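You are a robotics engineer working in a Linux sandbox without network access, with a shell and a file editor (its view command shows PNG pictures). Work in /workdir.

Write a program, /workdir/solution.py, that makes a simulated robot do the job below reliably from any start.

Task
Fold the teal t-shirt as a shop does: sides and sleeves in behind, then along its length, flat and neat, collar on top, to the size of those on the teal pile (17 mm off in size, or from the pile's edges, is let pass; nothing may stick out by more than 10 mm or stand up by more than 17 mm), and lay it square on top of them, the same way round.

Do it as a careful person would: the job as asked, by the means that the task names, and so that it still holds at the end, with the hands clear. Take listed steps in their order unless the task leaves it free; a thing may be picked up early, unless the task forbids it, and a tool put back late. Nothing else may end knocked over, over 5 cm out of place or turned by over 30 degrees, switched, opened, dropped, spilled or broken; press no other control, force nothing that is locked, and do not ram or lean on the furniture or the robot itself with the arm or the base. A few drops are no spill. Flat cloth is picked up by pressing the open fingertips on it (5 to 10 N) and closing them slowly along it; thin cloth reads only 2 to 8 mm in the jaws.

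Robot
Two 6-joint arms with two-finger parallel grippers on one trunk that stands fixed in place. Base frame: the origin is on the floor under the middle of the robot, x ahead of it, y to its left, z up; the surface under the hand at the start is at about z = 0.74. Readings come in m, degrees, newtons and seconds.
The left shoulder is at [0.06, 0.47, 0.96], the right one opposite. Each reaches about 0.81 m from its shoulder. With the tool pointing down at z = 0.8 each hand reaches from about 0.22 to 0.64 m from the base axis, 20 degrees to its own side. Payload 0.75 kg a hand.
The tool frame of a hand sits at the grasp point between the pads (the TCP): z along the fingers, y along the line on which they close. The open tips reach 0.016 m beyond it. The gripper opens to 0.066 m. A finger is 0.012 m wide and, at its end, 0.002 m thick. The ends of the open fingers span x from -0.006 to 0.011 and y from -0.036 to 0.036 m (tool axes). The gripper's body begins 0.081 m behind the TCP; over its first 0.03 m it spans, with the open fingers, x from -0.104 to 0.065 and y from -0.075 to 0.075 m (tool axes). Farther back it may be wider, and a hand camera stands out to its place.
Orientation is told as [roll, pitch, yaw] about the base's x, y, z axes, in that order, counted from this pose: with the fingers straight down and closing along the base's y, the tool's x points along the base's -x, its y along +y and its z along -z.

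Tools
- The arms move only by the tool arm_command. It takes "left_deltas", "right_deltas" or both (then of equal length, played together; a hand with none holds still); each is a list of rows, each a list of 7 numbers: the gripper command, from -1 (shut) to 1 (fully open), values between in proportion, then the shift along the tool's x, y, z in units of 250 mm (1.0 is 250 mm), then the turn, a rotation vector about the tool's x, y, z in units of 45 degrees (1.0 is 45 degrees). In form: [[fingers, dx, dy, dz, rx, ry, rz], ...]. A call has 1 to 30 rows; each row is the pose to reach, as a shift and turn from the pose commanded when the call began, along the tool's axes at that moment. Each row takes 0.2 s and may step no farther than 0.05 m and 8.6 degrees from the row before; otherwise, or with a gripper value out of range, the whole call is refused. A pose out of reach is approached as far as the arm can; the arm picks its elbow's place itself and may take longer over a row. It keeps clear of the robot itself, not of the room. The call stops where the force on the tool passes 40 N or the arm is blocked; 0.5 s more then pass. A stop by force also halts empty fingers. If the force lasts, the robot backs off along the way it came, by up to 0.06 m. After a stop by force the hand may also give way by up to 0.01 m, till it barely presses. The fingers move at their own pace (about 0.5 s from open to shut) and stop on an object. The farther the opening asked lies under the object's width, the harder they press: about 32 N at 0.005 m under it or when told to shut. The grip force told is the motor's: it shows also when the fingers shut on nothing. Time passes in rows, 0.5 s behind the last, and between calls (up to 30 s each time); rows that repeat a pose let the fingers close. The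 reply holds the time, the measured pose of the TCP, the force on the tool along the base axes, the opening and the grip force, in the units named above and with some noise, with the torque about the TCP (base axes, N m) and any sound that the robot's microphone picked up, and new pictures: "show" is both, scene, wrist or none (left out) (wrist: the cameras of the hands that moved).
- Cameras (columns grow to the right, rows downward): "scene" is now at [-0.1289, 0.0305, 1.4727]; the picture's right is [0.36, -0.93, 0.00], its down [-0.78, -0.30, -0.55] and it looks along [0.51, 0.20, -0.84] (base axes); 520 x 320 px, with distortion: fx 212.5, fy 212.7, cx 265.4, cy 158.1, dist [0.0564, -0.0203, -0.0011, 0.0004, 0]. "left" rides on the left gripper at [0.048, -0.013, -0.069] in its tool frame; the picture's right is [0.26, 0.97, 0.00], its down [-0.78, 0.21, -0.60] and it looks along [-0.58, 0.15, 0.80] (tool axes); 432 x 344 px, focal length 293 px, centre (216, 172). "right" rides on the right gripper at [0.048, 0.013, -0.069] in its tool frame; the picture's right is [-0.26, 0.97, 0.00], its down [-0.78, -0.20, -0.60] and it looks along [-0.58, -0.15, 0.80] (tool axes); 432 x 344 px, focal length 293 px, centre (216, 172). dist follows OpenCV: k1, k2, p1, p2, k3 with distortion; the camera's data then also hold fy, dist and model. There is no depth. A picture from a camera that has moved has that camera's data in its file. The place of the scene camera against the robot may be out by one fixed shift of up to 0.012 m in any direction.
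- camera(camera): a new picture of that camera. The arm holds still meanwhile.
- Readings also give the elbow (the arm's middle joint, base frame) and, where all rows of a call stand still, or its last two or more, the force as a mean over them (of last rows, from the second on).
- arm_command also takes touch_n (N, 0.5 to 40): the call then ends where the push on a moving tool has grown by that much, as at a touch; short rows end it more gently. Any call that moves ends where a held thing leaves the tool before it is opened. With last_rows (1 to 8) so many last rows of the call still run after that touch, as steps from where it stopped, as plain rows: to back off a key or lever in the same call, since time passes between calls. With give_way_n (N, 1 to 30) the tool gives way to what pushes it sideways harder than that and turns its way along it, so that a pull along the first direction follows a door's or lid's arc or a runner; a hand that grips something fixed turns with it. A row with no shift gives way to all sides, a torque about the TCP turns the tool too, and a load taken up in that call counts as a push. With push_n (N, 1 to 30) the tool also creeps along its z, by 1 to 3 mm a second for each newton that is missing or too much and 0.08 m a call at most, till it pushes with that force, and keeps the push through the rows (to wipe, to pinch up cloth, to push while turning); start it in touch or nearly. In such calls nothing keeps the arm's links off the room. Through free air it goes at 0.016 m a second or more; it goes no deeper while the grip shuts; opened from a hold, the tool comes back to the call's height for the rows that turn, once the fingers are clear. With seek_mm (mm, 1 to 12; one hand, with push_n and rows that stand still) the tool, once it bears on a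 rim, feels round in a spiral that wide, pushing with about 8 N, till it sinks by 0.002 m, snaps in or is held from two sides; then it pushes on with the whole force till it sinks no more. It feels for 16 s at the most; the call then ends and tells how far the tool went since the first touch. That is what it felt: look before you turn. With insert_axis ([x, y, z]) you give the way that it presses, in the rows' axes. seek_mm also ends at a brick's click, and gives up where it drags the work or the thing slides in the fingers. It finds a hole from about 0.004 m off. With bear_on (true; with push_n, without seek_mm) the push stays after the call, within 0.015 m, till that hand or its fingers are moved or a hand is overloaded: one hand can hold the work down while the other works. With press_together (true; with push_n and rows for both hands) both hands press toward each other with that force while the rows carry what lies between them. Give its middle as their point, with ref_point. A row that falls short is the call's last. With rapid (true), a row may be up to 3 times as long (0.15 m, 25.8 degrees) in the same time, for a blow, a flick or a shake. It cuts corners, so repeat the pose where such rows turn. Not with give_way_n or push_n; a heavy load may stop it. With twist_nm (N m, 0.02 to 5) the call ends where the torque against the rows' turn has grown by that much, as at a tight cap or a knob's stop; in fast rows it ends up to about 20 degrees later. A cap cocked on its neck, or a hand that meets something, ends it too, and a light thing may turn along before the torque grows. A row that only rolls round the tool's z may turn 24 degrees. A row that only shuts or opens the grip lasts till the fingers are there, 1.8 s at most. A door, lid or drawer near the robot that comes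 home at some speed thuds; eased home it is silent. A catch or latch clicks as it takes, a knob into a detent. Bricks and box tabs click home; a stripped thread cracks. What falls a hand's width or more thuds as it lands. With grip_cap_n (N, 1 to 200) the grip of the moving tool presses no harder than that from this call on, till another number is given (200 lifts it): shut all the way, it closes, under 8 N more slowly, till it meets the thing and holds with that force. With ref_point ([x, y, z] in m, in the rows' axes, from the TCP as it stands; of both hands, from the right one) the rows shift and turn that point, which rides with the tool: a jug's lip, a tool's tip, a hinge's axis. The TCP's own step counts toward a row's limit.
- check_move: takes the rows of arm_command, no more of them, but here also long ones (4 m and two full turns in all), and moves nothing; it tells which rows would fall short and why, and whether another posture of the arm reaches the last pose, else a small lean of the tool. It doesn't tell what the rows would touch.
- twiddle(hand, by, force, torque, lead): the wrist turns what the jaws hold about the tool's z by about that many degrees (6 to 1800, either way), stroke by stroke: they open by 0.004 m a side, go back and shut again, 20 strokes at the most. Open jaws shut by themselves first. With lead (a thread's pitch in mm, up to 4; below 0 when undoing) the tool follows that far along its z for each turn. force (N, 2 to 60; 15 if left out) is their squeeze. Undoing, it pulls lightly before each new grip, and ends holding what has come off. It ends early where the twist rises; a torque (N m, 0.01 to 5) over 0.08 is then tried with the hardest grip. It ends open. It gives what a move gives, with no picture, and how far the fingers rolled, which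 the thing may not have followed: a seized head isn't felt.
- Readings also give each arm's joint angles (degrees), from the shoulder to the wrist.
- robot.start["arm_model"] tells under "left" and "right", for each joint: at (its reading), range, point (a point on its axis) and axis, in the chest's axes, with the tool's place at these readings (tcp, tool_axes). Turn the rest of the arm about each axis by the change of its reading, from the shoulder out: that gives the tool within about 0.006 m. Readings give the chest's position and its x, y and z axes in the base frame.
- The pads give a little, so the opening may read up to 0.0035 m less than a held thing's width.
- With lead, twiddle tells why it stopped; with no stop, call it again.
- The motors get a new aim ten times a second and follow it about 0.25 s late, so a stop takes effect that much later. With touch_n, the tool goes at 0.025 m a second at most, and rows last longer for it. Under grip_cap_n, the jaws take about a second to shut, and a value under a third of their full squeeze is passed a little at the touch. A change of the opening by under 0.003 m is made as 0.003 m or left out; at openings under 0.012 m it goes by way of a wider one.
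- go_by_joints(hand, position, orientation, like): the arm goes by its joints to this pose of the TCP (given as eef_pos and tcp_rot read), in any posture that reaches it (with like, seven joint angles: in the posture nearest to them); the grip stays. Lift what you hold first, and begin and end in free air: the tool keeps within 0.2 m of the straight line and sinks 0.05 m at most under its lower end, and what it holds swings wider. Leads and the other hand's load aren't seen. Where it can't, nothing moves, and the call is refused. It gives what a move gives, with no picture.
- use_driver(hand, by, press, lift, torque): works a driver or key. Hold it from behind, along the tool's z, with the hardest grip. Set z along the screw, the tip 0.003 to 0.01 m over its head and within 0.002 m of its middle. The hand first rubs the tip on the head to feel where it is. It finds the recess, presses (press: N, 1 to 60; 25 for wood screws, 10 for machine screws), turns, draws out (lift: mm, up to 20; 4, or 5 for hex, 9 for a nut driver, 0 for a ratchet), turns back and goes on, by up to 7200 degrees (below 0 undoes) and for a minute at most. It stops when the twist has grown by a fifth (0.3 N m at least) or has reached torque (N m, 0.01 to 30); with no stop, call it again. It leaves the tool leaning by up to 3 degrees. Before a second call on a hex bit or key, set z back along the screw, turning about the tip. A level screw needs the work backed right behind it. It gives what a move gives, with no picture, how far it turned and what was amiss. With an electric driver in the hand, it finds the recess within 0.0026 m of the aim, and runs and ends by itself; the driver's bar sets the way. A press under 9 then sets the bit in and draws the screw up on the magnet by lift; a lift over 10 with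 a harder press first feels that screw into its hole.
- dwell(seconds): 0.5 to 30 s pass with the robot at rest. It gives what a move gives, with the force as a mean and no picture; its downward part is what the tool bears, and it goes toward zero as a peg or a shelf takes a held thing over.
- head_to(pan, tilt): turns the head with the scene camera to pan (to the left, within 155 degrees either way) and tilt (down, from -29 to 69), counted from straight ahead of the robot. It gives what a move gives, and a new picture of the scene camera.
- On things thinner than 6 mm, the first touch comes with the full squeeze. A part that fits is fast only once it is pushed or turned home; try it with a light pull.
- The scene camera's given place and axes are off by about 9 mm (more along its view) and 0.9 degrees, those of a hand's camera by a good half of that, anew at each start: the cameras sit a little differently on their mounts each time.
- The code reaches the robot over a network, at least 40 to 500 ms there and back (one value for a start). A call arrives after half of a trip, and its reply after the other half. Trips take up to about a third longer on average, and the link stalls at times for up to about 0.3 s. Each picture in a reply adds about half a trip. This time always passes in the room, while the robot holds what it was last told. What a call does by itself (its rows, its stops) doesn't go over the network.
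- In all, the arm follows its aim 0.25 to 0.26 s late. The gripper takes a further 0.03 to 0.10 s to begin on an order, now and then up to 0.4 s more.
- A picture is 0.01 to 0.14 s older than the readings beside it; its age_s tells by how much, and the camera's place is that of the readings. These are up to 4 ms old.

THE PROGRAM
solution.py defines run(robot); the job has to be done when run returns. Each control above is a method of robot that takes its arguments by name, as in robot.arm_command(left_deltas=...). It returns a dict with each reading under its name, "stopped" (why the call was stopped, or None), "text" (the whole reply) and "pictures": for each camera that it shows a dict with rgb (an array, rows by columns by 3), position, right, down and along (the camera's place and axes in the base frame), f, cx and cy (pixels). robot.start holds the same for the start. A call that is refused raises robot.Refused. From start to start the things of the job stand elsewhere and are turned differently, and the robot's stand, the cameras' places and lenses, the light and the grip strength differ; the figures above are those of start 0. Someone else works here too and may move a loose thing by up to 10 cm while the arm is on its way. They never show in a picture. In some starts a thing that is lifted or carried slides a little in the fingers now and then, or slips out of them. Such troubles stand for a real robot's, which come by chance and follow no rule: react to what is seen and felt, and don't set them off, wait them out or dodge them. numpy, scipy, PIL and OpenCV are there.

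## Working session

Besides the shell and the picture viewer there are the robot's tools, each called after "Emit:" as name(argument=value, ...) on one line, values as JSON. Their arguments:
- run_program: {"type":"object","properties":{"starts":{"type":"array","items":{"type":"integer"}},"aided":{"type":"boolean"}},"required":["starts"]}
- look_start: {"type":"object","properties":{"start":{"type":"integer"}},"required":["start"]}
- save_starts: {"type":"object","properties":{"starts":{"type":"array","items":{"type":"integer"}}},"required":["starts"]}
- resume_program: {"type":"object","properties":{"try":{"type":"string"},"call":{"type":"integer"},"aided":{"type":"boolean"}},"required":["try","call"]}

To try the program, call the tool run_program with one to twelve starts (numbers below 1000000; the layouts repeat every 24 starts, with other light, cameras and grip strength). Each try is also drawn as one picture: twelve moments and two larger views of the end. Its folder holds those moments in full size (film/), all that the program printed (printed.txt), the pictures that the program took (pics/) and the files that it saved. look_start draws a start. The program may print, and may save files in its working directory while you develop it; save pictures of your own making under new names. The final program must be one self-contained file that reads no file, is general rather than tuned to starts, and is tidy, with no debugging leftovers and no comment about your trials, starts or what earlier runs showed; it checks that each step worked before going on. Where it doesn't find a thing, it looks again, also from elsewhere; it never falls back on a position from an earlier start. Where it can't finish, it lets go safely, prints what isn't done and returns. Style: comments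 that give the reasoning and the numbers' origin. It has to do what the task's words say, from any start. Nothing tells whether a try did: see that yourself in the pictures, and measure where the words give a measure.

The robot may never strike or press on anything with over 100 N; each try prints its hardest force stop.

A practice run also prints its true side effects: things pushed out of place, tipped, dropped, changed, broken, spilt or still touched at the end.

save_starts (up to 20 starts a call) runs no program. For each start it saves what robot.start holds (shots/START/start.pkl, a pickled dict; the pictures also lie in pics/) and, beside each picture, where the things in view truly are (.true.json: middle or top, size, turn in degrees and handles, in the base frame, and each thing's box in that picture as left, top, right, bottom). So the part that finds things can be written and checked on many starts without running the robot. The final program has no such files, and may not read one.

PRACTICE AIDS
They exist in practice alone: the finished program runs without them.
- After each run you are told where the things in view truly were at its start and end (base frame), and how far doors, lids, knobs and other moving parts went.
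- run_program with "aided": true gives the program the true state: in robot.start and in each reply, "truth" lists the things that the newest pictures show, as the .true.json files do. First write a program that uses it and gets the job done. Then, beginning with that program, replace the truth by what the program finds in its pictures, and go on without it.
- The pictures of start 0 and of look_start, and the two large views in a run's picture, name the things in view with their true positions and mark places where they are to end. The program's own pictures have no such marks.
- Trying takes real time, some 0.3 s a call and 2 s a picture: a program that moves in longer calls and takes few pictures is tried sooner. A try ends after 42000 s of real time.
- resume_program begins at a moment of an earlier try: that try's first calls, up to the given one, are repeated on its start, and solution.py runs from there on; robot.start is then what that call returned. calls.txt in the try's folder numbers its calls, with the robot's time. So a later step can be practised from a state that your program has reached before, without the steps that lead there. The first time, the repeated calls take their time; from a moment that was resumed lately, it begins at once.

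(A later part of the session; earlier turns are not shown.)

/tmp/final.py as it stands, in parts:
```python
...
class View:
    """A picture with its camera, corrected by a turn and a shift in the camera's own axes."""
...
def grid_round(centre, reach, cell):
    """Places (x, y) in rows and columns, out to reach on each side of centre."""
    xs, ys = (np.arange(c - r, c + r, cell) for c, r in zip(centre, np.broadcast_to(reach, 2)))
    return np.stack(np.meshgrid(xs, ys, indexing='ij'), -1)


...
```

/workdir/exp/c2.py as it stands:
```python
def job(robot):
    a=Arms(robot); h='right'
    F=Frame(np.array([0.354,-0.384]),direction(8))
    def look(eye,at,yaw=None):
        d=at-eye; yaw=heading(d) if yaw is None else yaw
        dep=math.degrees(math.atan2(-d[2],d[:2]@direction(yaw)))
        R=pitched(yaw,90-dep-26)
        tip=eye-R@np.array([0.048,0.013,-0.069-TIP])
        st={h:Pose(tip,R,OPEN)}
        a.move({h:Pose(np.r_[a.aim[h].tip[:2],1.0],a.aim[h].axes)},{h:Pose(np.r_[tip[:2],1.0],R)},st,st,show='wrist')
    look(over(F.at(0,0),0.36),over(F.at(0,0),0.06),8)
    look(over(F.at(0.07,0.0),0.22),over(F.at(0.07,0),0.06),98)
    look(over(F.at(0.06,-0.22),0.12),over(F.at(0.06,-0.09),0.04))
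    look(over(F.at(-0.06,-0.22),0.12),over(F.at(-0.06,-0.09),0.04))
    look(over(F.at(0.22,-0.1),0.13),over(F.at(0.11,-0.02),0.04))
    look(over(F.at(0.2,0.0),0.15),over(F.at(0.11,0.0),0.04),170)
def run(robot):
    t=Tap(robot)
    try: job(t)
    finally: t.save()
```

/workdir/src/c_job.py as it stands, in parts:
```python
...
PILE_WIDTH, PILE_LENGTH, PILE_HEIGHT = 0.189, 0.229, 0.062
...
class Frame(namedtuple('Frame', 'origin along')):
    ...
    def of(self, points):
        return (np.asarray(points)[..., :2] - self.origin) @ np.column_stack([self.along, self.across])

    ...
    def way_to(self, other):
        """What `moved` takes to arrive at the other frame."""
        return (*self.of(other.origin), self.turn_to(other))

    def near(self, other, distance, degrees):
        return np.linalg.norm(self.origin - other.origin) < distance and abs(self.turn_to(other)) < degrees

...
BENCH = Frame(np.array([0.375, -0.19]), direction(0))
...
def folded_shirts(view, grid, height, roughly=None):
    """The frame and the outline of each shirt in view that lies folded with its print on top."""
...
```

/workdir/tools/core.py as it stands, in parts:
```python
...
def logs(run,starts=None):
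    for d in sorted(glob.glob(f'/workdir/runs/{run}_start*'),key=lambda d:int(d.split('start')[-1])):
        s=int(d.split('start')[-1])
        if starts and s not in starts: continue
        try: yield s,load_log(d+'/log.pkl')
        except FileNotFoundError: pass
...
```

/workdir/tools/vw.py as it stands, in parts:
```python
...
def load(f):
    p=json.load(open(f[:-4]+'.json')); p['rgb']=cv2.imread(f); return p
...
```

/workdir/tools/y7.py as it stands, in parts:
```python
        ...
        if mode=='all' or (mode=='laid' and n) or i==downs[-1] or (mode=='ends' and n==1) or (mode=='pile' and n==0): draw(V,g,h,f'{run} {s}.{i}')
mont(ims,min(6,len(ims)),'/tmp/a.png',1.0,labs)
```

View /tmp/a.png

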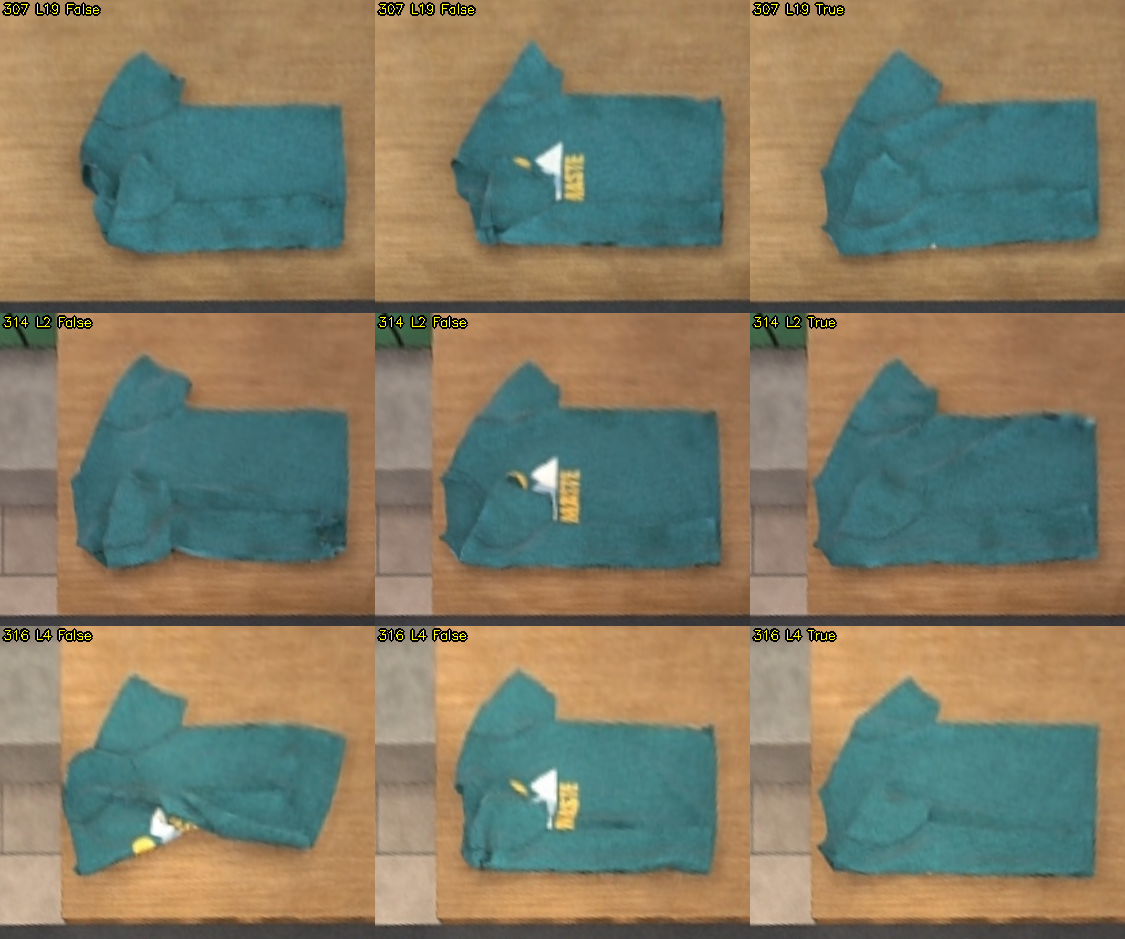

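```bash
cd /workdir && sed -i 's/min(6,len(ims))/min(5,len(ims))/' tools/y7.py && python3 tools/y7.py 096 last >/dev/null; for s in 313 314 315 316 317 320 322 323 327 328 329 331; do grep "^\[" runs/096_start$s/log.txt | tail -1 | cut -c1-100; stat -c %y runs/096_start$s/log.txt; done; nproc; grep -A3 "^\[\(41\|52\|63\|76\)\]" runs/096_start327/log.txt | grep shirt
```

```text
[115] give_up.return_pile.push_pile.stand_back right t=318.8 real=2035  
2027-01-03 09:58:43.315313618 +0000
[155] return_pile.push_pile.stand_back right t=459.4 real=3339  
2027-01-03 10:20:26.907368601 +0000
[126] return_pile.push_pile.stand_back right t=416.4 real=3072  
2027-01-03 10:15:57.231357227 +0000
[145] return_pile.push_pile.stand_back right t=500.1 real=3502  
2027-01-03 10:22:58.939375013 +0000
[127] return_pile.push_pile.stand_back right t=376.3 real=2363  
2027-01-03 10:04:00.719327005 +0000
[151] return_pile.push_pile.stand_back right t=413.8 real=2780  
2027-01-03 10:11:07.507345006 +0000
[110] return_pile.push_pile.stand_back right t=316.3 real=2182  
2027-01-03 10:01:08.067319723 +0000
[105] give_up.put_down.let_go.stand_back both t=315.1 real=2943  
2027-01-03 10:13:40.563351462 +0000
[80] give_up.put_down.let_go.stand_back both t=293.1 real=2431  
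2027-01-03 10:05:07.675329829 +0000
[125] return_pile.push_pile.stand_back right t=373.4 real=2628  
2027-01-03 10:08:25.803338186 +0000
[129] give_up.return_pile.push_pile.stand_back right t=375.8 real=2355  
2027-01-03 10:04:02.407327076 +0000
[113] return_pile.push_pile.stand_back right t=323.6 real=2120  
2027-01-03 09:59:55.855316677 +0000
2
     shirt [[0.429, 0.308, 0.753], [0.548, 0.071, 0.742], [0.252, -0.121, 0.752], [0.575, 0.036, 0.741]] [0.395, -0.142, 0.742] 0.781
     shirt [[0.437, 0.298, 0.742], [0.573, 0.111, 0.745], [0.369, -0.144, 0.741], [0.585, 0.008, 0.747]] [0.37, -0.138, 0.764] 0.771
     shirt [[0.438, 0.309, 0.742], [0.578, 0.131, 0.747], [0.392, -0.144, 0.745], [0.58, 0.032, 0.748]] [0.357, -0.101, 0.752] 0.773
     shirt [[0.446, 0.296, 0.741], [0.548, 0.11, 0.742], [0.321, -0.132, 0.748], [0.536, 0.019, 0.748]] [0.311, -0.074, 0.743] 0.776
```

View /tmp/a.png

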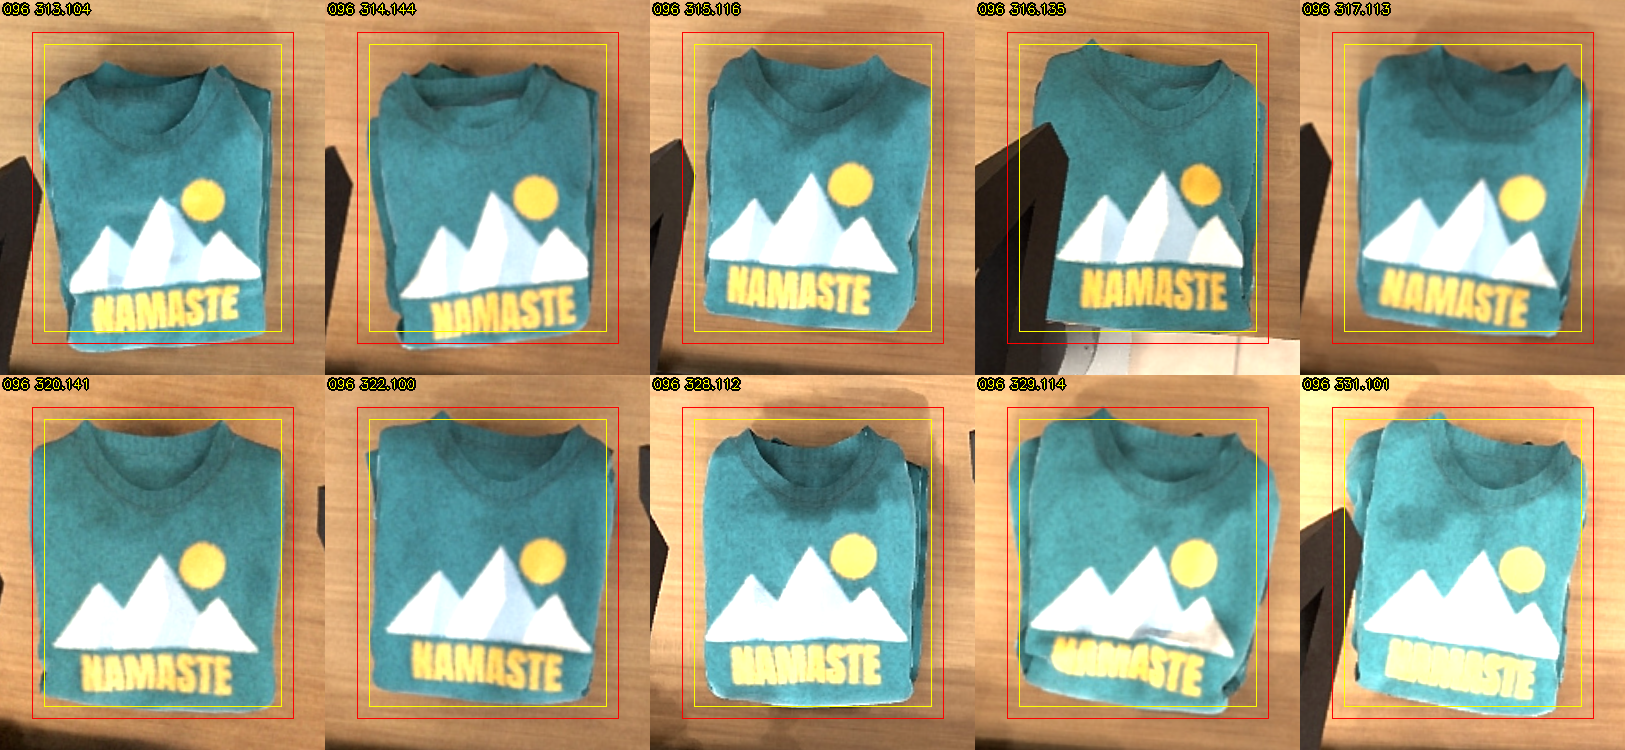

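```bash
cd /workdir && cat tools/z5.py; python3 tools/z5.py 096; python3 tools/c2.py 096; grep -H "rectangle" runs/096_*/log.txt | awk '{print $1,$5,$6,$7}' | sed 's/runs.096_start//; s/.log.txt://' | awk '{a[$1]=a[$1]" "$3"/"$4} END{for(k in a) print k,a[k]}' | sort
```

```text
exec(open('tools/y2.py').read().split("if __name__")[0])
import re
mm=lambda v:np.round(1000*np.asarray(v)).astype(int)
ims=[];labs=[]
for run in sys.argv[1].split(','):
  for s,L in logs(run,list(map(int,sys.argv[2].split(','))) if len(sys.argv)>2 else None):
    corr=pickle.load(open(f'/workdir/runs/{run}_start{s}/state.pkl','rb'))[0]
    downs=[i for i,(t,r,_) in enumerate(L) if 'look_down' in t and 'right' in (r.get('pictures') or {})]
    def lastk(p): 
        k=[i for i,(t,r,_) in enumerate(L) if re.search(p,t)]; return k[-1] if k else None
    def after(p):
        k=lastk(p); k=[i for i in downs if k and i>k]; return k[0] if k else None
    if after('turn_onto_pile') is None: continue
    for name,i,h,cam in (('strip',lastk('fold_far_side'),0.01,'scene'),('fold',lastk('fold_length'),0.015,'scene'),('stage',after(r'(^|\.)stage\.'),0.015,'right'),('laid',after('turn_onto_pile'),0.075,'right')):
        if i is None or (name=='stage' and 'from_above' in L[i][0]): continue
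        V=View(L[i][1]['pictures'][cam],corr[cam]); T=true_shirt(L[i][1]); c=np.array(T['corners'])[:,:2]; m=c.mean(0)
        up=unit(np.array(T['neck'][:2])-m); g=Frame(m,up)
        o=np.concatenate([o for o in V.patches(grid_round(m,0.27,0.001),h) if (np.abs(g.of(o.mean(0)))<(0.12,0.09)).all()])
        if name=='strip': g=g.moved(0.1)
        (l,ln),(r_,rn)=(edge(o,k*g.across,g.origin,0.08) for k in (1,-1)); g=Frame((l+r_)/2,-left_of(unit(ln-rn)))
        g=g.moved(g.of(o)[:,0].max()); pl=-np.arange(0.04,0.39 if name=='strip' else 0.23,0.03)
        a,b=g.rim(o,1,pl),g.rim(o,-1,pl)
        if name!='laid': a,b=b,a
        oc=np.array(T['own_corners']); sg=(1 if name=='laid' else -1); q=Frame(np.array(T['neck'][:2]),g.along).of(oc)*(1,sg)
        print(s,f'{name:5s}','len',round(1000*np.ptp(g.of(o)[:,0])),'W',mm(a+b)[:7],'hems',mm(q[:2]).tolist(),'cuffs',mm(q[2:]).tolist())
        u,v=np.meshgrid(np.arange(0.02,-0.27,-0.0012),np.arange(0.125,-0.125,-0.0012)*sg,indexing='ij'); G=g.origin+u[...,None]*g.along+v[...,None]*g.across
        im=np.ascontiguousarray(np.clip(V.colours(G,h)*1.3,0,255).astype(np.uint8)[...,::-1]); cv2.rectangle(im,(25,17),(183,208),(0,255,255),1); ims.append(im); labs.append(f'{s} {name} {round(1000*(T["top_z"]-(0.802 if name=="laid" else 0.74)))}')
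mont(ims,min(8,len(ims)),'/tmp/a.png',1.0,labs)
313 strip len 441 W [156 162 166 167 164 164 166] hems [[-409, -14], [-414, -1]] cuffs [[-109, 38], [-107, -68]]
313 fold  len 221 W [171 173 179 180 178 178  77] hems [[0, -7], [0, 1]] cuffs [[-111, 31], [-89, -71]]
313 stage len 213 W [160 164 167 167 169 169   0] hems [[-2, -7], [-1, 0]] cuffs [[-108, 39], [-96, -63]]
313 laid  len 232 W [186 186 182 173 166 162 159] hems [[-10, 30], [-14, -44]] cuffs [[-82, 37], [-82, -71]]
314 strip len 439 W [167 169 166 166 161 154 159] hems [[-421, 20], [-415, 1]] cuffs [[-94, 48], [-124, -61]]
314 fold  len 220 W [176 176 180 181 182 178 119] hems [[5, 12], [2, -10]] cuffs [[-97, 40], [-113, -70]]
314 stage len 213 W [163 164 165 165 166 168   0] hems [[8, 9], [2, -10]] cuffs [[-94, 45], [-117, -62]]
314 laid  len 228 W [183 185 182 172 165 162 149] hems [[-26, 22], [-28, -22]] cuffs [[-59, 44], [-114, -68]]
315 strip len 425 W [165 167 166 163 159 159 157] hems [[-417, -20], [-402, -21]] cuffs [[-98, 28], [-97, -77]]
315 fold  len 209 W [172 178 180 179 175 174   0] hems [[4, 17], [-3, -31]] cuffs [[-95, 32], [-93, -77]]
315 stage len 212 W [170 173 172 172 171 163   0] hems [[9, 8], [-2, -31]] cuffs [[-95, 29], [-92, -81]]
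315 laid  len 219 W [179 178 175 169 170 168 120] hems [[-9, 26], [-33, -32]] cuffs [[-85, 40], [-97, -67]]
316 strip len 433 W [175 177 169 169 169 168 170] hems [[-418, 37], [-411, 3]] cuffs [[-99, 52], [-135, 1]]
316 fold  len 211 W [180 185 189 189 188 182   0] hems [[3, 31], [-13, -16]] cuffs [[-99, 52], [-128, 0]]
316 stage len 215 W [182 187 186 188 188 183   0] hems [[11, 32], [-13, -15]] cuffs [[-94, 58], [-125, 6]]
316 laid  len 229 W [183 185 157 159 159 162 163] hems [[-21, 42], [-22, -38]] cuffs [[-91, 46], [-120, -11]]
317 strip len 436 W [165 171 171 168 161 160 157] hems [[-403, -16], [-404, -21]] cuffs [[-86, 59], [-69, -52]]
317 fold  len 219 W [182 190 190 192 186 178 147] hems [[9, 28], [9, 14]] cuffs [[-87, 59], [-65, -51]]
317 stage len 224 W [177 179 185 184 181 178 161] hems [[13, 26], [11, 11]] cuffs [[-81, 67], [-71, -45]]
317 laid  len 228 W [186 186 184 178 170 170 159] hems [[-3, 37], [-12, -17]] cuffs [[-57, 61], [-70, -46]]
320 strip len 437 W [183 185 185 181 180 181 176] hems [[-404, 25], [-402, -15]] cuffs [[-89, 47], [-127, -11]]
320 fold  len 211 W [186 195 198 196 194 195   0] hems [[6, 27], [-7, -29]] cuffs [[-92, 44], [-118, -19]]
320 stage len 216 W [181 185 189 189 191 190  76] hems [[8, 27], [-6, -30]] cuffs [[-91, 40], [-114, -21]]
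320 laid  len 234 W [202 204 201 195 189 188 187] hems [[-10, 62], [-35, -56]] cuffs [[-72, 38], [-106, -12]]
322 strip len 431 W [162 165 170 168 166 164 162] hems [[-413, 19], [-408, 6]] cuffs [[-89, 63], [-95, -49]]
322 fold  len 210 W [172 173 178 182 180 181   0] hems [[9, 25], [-3, 4]] cuffs [[-87, 64], [-83, -46]]
322 stage len 216 W [168 174 176 177 178 181  75] hems [[11, 28], [-4, 3]] cuffs [[-86, 65], [-86, -45]]
322 laid  len 229 W [199 193 187 184 179 179 172] hems [[-8, 54], [-6, -63]] cuffs [[-60, 66], [-76, -36]]
328 strip len 436 W [161 166 166 164 162 164 162] hems [[-395, -50], [-410, -29]] cuffs [[-83, 52], [-85, -86]]
328 fold  len 214 W [175 174 173 178 179 180   0] hems [[2, -8], [1, 10]] cuffs [[-82, 49], [-76, -86]]
328 stage len 210 W [158 165 168 166 167 168   0] hems [[1, -8], [2, 9]] cuffs [[-78, 56], [-86, -79]]
328 laid  len 225 W [177 180 178 175 173 172 155] hems [[-12, 12], [-25, -27]] cuffs [[-67, 56], [-77, -71]]
329 strip len 433 W [166 174 172 167 162 159 163] hems [[-403, -25], [-414, -42]] cuffs [[-103, 31], [-81, -78]]
329 fold  len 213 W [185 193 190 187 182 165   0] hems [[10, 22], [-29, -57]] cuffs [[-102, 31], [-75, -77]]
329 stage len 219 W [185 190 187 185 185 180 144] hems [[11, 23], [-30, -58]] cuffs [[-102, 31], [-74, -76]]
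329 laid  len 237 W [209 217 210 199 188 186 170] hems [[-5, 87], [-25, -71]] cuffs [[-58, 44], [-69, -38]]
331 strip len 432 W [162 167 164 165 163 166 163] hems [[-415, 3], [-408, -17]] cuffs [[-98, 50], [-90, -55]]
331 fold  len 214 W [162 165 172 180 179 183   0] hems [[7, 10], [0, -14]] cuffs [[-99, 45], [-78, -61]]
331 stage len 217 W [174 175 176 179 179 177 151] hems [[9, 9], [-1, -15]] cuffs [[-93, 53], [-86, -55]]
331 laid  len 239 W [191 191 180 171 169 171 161] hems [[3, 93], [-21, -30]] cuffs [[-86, 67], [-89, -37]]
096_start313 pk 227x173 near [110, 33] > [85, 30] far [92, -69] > [76, -77] hem [[2, -7], [1, 0]] > [[13, 29], [11, -45]] neck [86, 17] [[-123, 71], [-110, -87], [105, -36], [71, 95]] 38
096_start314 pk 228x172 near [95, 41] > [61, 40] far [114, -67] > [109, -75] hem [[-7, 10], [-2, -10]] > [[28, 20], [27, -23]] neck [93, 18] [[-121, 65], [-108, -78], [81, -77], [79, 87]] 40
096_start315 pk 217x175 near [94, 31] > [85, 40] far [93, -79] > [97, -68] hem [[-10, 8], [3, -31]] > [[10, 26], [33, -32]] neck [103, 3] [[-101, 81], [-110, -70], [87, -94], [107, 72]] 34
096_start316 pk 228x183 near [97, 53] > [85, 56] far [125, -1] > [120, 2] hem [[-9, 33], [12, -16]] > [[16, 44], [26, -36]] neck [107, -5] [[-100, 77], [-102, -93], [74, -101], [101, 80]] 34
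096_start317 pk 227x183 near [83, 65] > [54, 64] far [69, -47] > [72, -42] hem [[-12, 27], [-11, 12]] > [[1, 37], [13, -16]] neck [96, -25] [[-109, -75], [90, -94], [99, 73], [-97, 78]] 32
096_start320 pk 222x193 near [91, 41] > [73, 35] far [114, -20] > [106, -16] hem [[-9, 27], [6, -29]] > [[13, 62], [32, -57]] neck [103, 11] [[-103, 94], [-104, -89], [92, -90], [92, 100]] 32
096_start322 pk 219x177 near [86, 64] > [60, 66] far [86, -45] > [76, -35] hem [[-11, 28], [4, 3]] > [[7, 54], [6, -63]] neck [104, -12] [[-98, -83], [92, -96], [103, 87], [-97, 88]] 36
096_start328 pk 222x170 near [81, 53] > [67, 57] far [82, -83] > [77, -71] hem [[-1, -8], [-1, 9]] > [[12, 12], [25, -27]] neck [98, 9] [[-103, 82], [-104, -79], [102, -66], [100, 76]] 35
096_start329 pk 227x183 near [102, 32] > [57, 46] far [74, -75] > [70, -36] hem [[-12, 23], [30, -58]] > [[2, 87], [27, -71]] neck [105, -19] [[-105, -69], [70, -108], [93, 98], [-93, 86]] 38
096_start331 pk 220x172 near [97, 48] > [86, 67] far [82, -60] > [89, -37] hem [[-9, 10], [0, -15]] > [[-3, 93], [21, -30]] neck [105, -19] [[-109, -76], [94, -89], [97, 95], [-95, 81]] 31
313  0.4448/0.1635 0.4448/0.1635 0.2204/0.1777 0.2268/0.173 0.2272/0.1731
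314  0.442/0.1613 0.442/0.1613 0.2217/0.18 0.2282/0.1723 0.2277/0.1723
315  0.4284/0.1613 0.4284/0.1613 0.2116/0.1797 0.2168/0.175 0.217/0.1753
316  0.4347/0.1709 0.4347/0.1709 0.2145/0.1882 0.2277/0.1834 0.2282/0.1839
317  0.4465/0.1602 0.4465/0.1602 0.2199/0.1912 0.2272/0.183 0.2269/0.1829
320  0.4404/0.1789 0.4404/0.1789 0.2122/0.1969 0.222/0.1931 0.222/0.1931
322  0.4348/0.165 0.4348/0.165 0.2121/0.1789 0.2187/0.1772 0.2188/0.177
328  0.4449/0.1628 0.4449/0.1628 0.2164/0.1796 0.2225/0.1699 0.2224/0.1697
329  0.4403/0.1649 0.4403/0.1649 0.2182/0.1883 0.2266/0.1833 0.2264/0.1833
331  0.4354/0.1632 0.4354/0.1632 0.2161/0.1736 0.2198/0.1721 0.2198/0.1722
```

View /tmp/a.png

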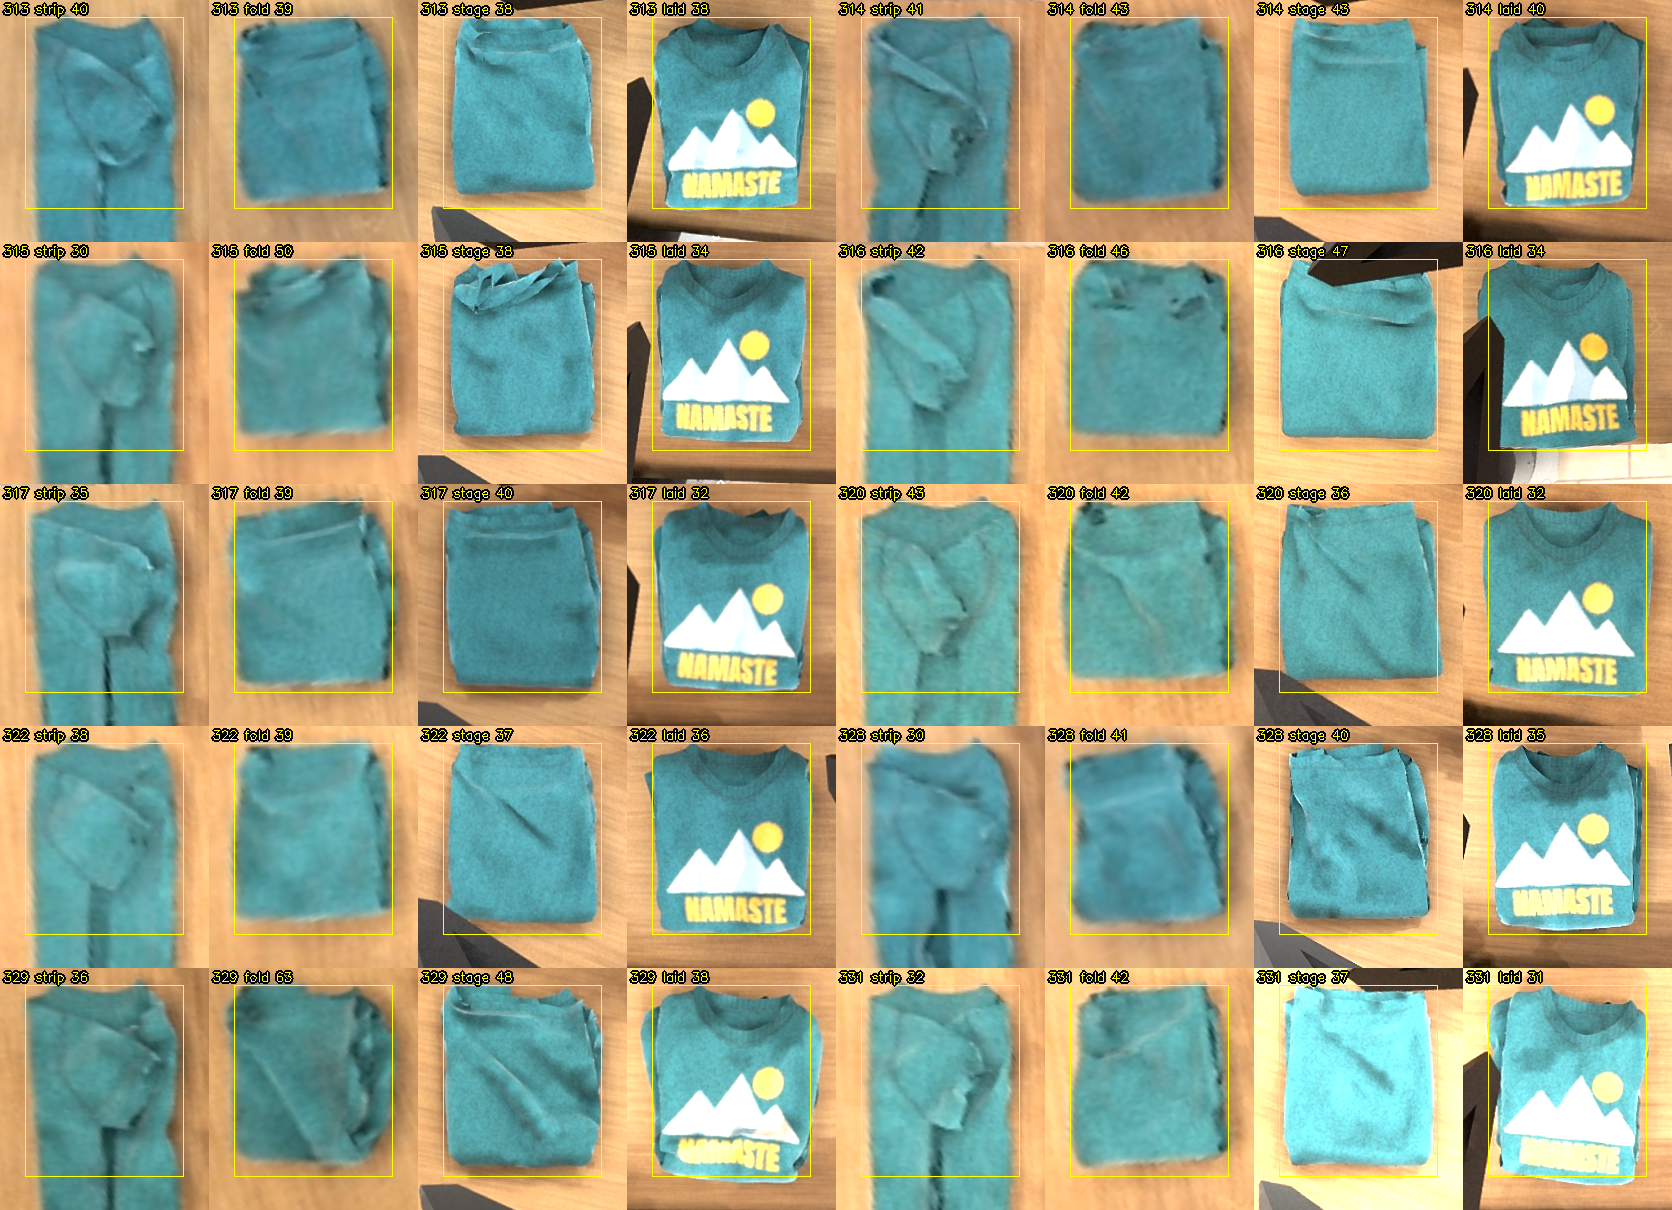

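```bash
cd /workdir && cp -r src src_old96 && cat > tools/d6.py <<'E'
exec(open('tools/y2.py').read().split("if __name__")[0])
mm=lambda v:np.round(1000*np.asarray(v)).astype(int)
for run in sys.argv[1].split(','):
  for s,L in logs(run):
    corr=pickle.load(open(f'/workdir/runs/{run}_start{s}/state.pkl','rb'))[0]
    downs=[i for i,(t,r,_) in enumerate(L) if 'from_above' in t and 'right' in (r.get('pictures') or {})]
    if len(downs)<2: continue
    def see(i,h):
        V=View(L[i][1]['pictures']['right'],corr['right'])
        return [x for x in folded_shirts(V,grid_round(BENCH.origin,0.2,0.001),h) if x[0].near(BENCH,0.1,25)][0]
    g,bare=see(downs[0],PILE_HEIGHT); f,o=see(downs[-1],PILE_HEIGHT+0.013)
    hull=cv2.convexHull(bare.astype(np.float32))
    out=np.array([p for p in o if cv2.pointPolygonTest(hull,tuple(p),True)<0]+[f.origin])
    q=g.of(out); w=f.of(out)
    print(run,s,'n',len(out),'over',mm(np.max(np.abs(q)-(0.1145,0.0945),axis=0)),'size',mm(np.ptp(q,axis=0)),'own',mm(w.min(0)),mm(w.max(0)),'print',np.round(np.array(g.way_to(f))*(1000,1000,1)))
E
python3 tools/d6.py 095,096; python3 tools/y7.py 095 last >/dev/null
```

```text
095 288 n 466 over [3 5] size [227 188] own [-126  -87] [102 102] print [ 8. -3.  1.]
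095 289 n 402 over [20  4] size [245 194] own [-134 -101] [108  94] print [1. 1. 6.]
095 290 n 477 over [ 6 15] size [235 192] own [-125 -100] [106 101] print [5. 7. 8.]
095 291 n 457 over [ 5 17] size [235 201] own [-124  -98] [103 103] print [ 8. -8. -7.]
095 292 n 716 over [ 7 10] size [242 201] own [-135 -104] [109  96] print [13. -0.  1.]
095 293 n 651 over [7 6] size [231 196] own [-122  -88] [102 110] print [ 3. -8. -5.]
095 295 n 133 over [-7  8] size [117 169] own [ -6 -56] [113 112] print [-7. -6. -2.]
095 297 n 591 over [2 3] size [222 193] own [-118 -106] [107  90] print [0. 2. 6.]
095 299 n 669 over [10 24] size [243 211] own [-122 -101] [111 106] print [ 2. -8. -9.]
095 303 n 617 over [ 7 18] size [237 204] own [-131 -118] [107  85] print [16.  8. -3.]
095 305 n 719 over [ 4 14] size [235 217] own [-133  -79] [102 133] print [ 12. -23.  -6.]
095 307 n 582 over [13  5] size [249 197] own [-140  -86] [108 112] print [ 19. -14.  -1.]
096 313 n 302 over [17  5] size [205 182] own [-123  -75] [87 91] print [-5.  3.  6.]
096 314 n 378 over [15  2] size [187 177] own [-120  -62] [77 93] print [-6. -2.  9.]
096 315 n 328 over [0 0] size [226 182] own [-123  -96] [98 81] print [11.  3. -2.]
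096 316 n 684 over [3 7] size [233 177] own [-129  -88] [105  89] print [ 13. -14.   0.]
096 317 n 344 over [4 8] size [234 171] own [-121  -91] [106  85] print [ 6. -8. -6.]
096 320 n 613 over [ 5 13] size [233 204] own [-124 -102] [110 102] print [5. 4. 0.]
096 322 n 547 over [6 8] size [234 199] own [-123  -92] [107 109] print [11. -7. -4.]
096 328 n 346 over [ 2 -6] size [225 168] own [-128  -80] [96 85] print [12.  5.  2.]
096 329 n 606 over [ 8 19] size [244 216] own [-143 -126] [107  94] print [17. 11.  5.]
096 331 n 439 over [8 5] size [242 193] own [-127  -81] [108 115] print [  8. -13.  -7.]
```

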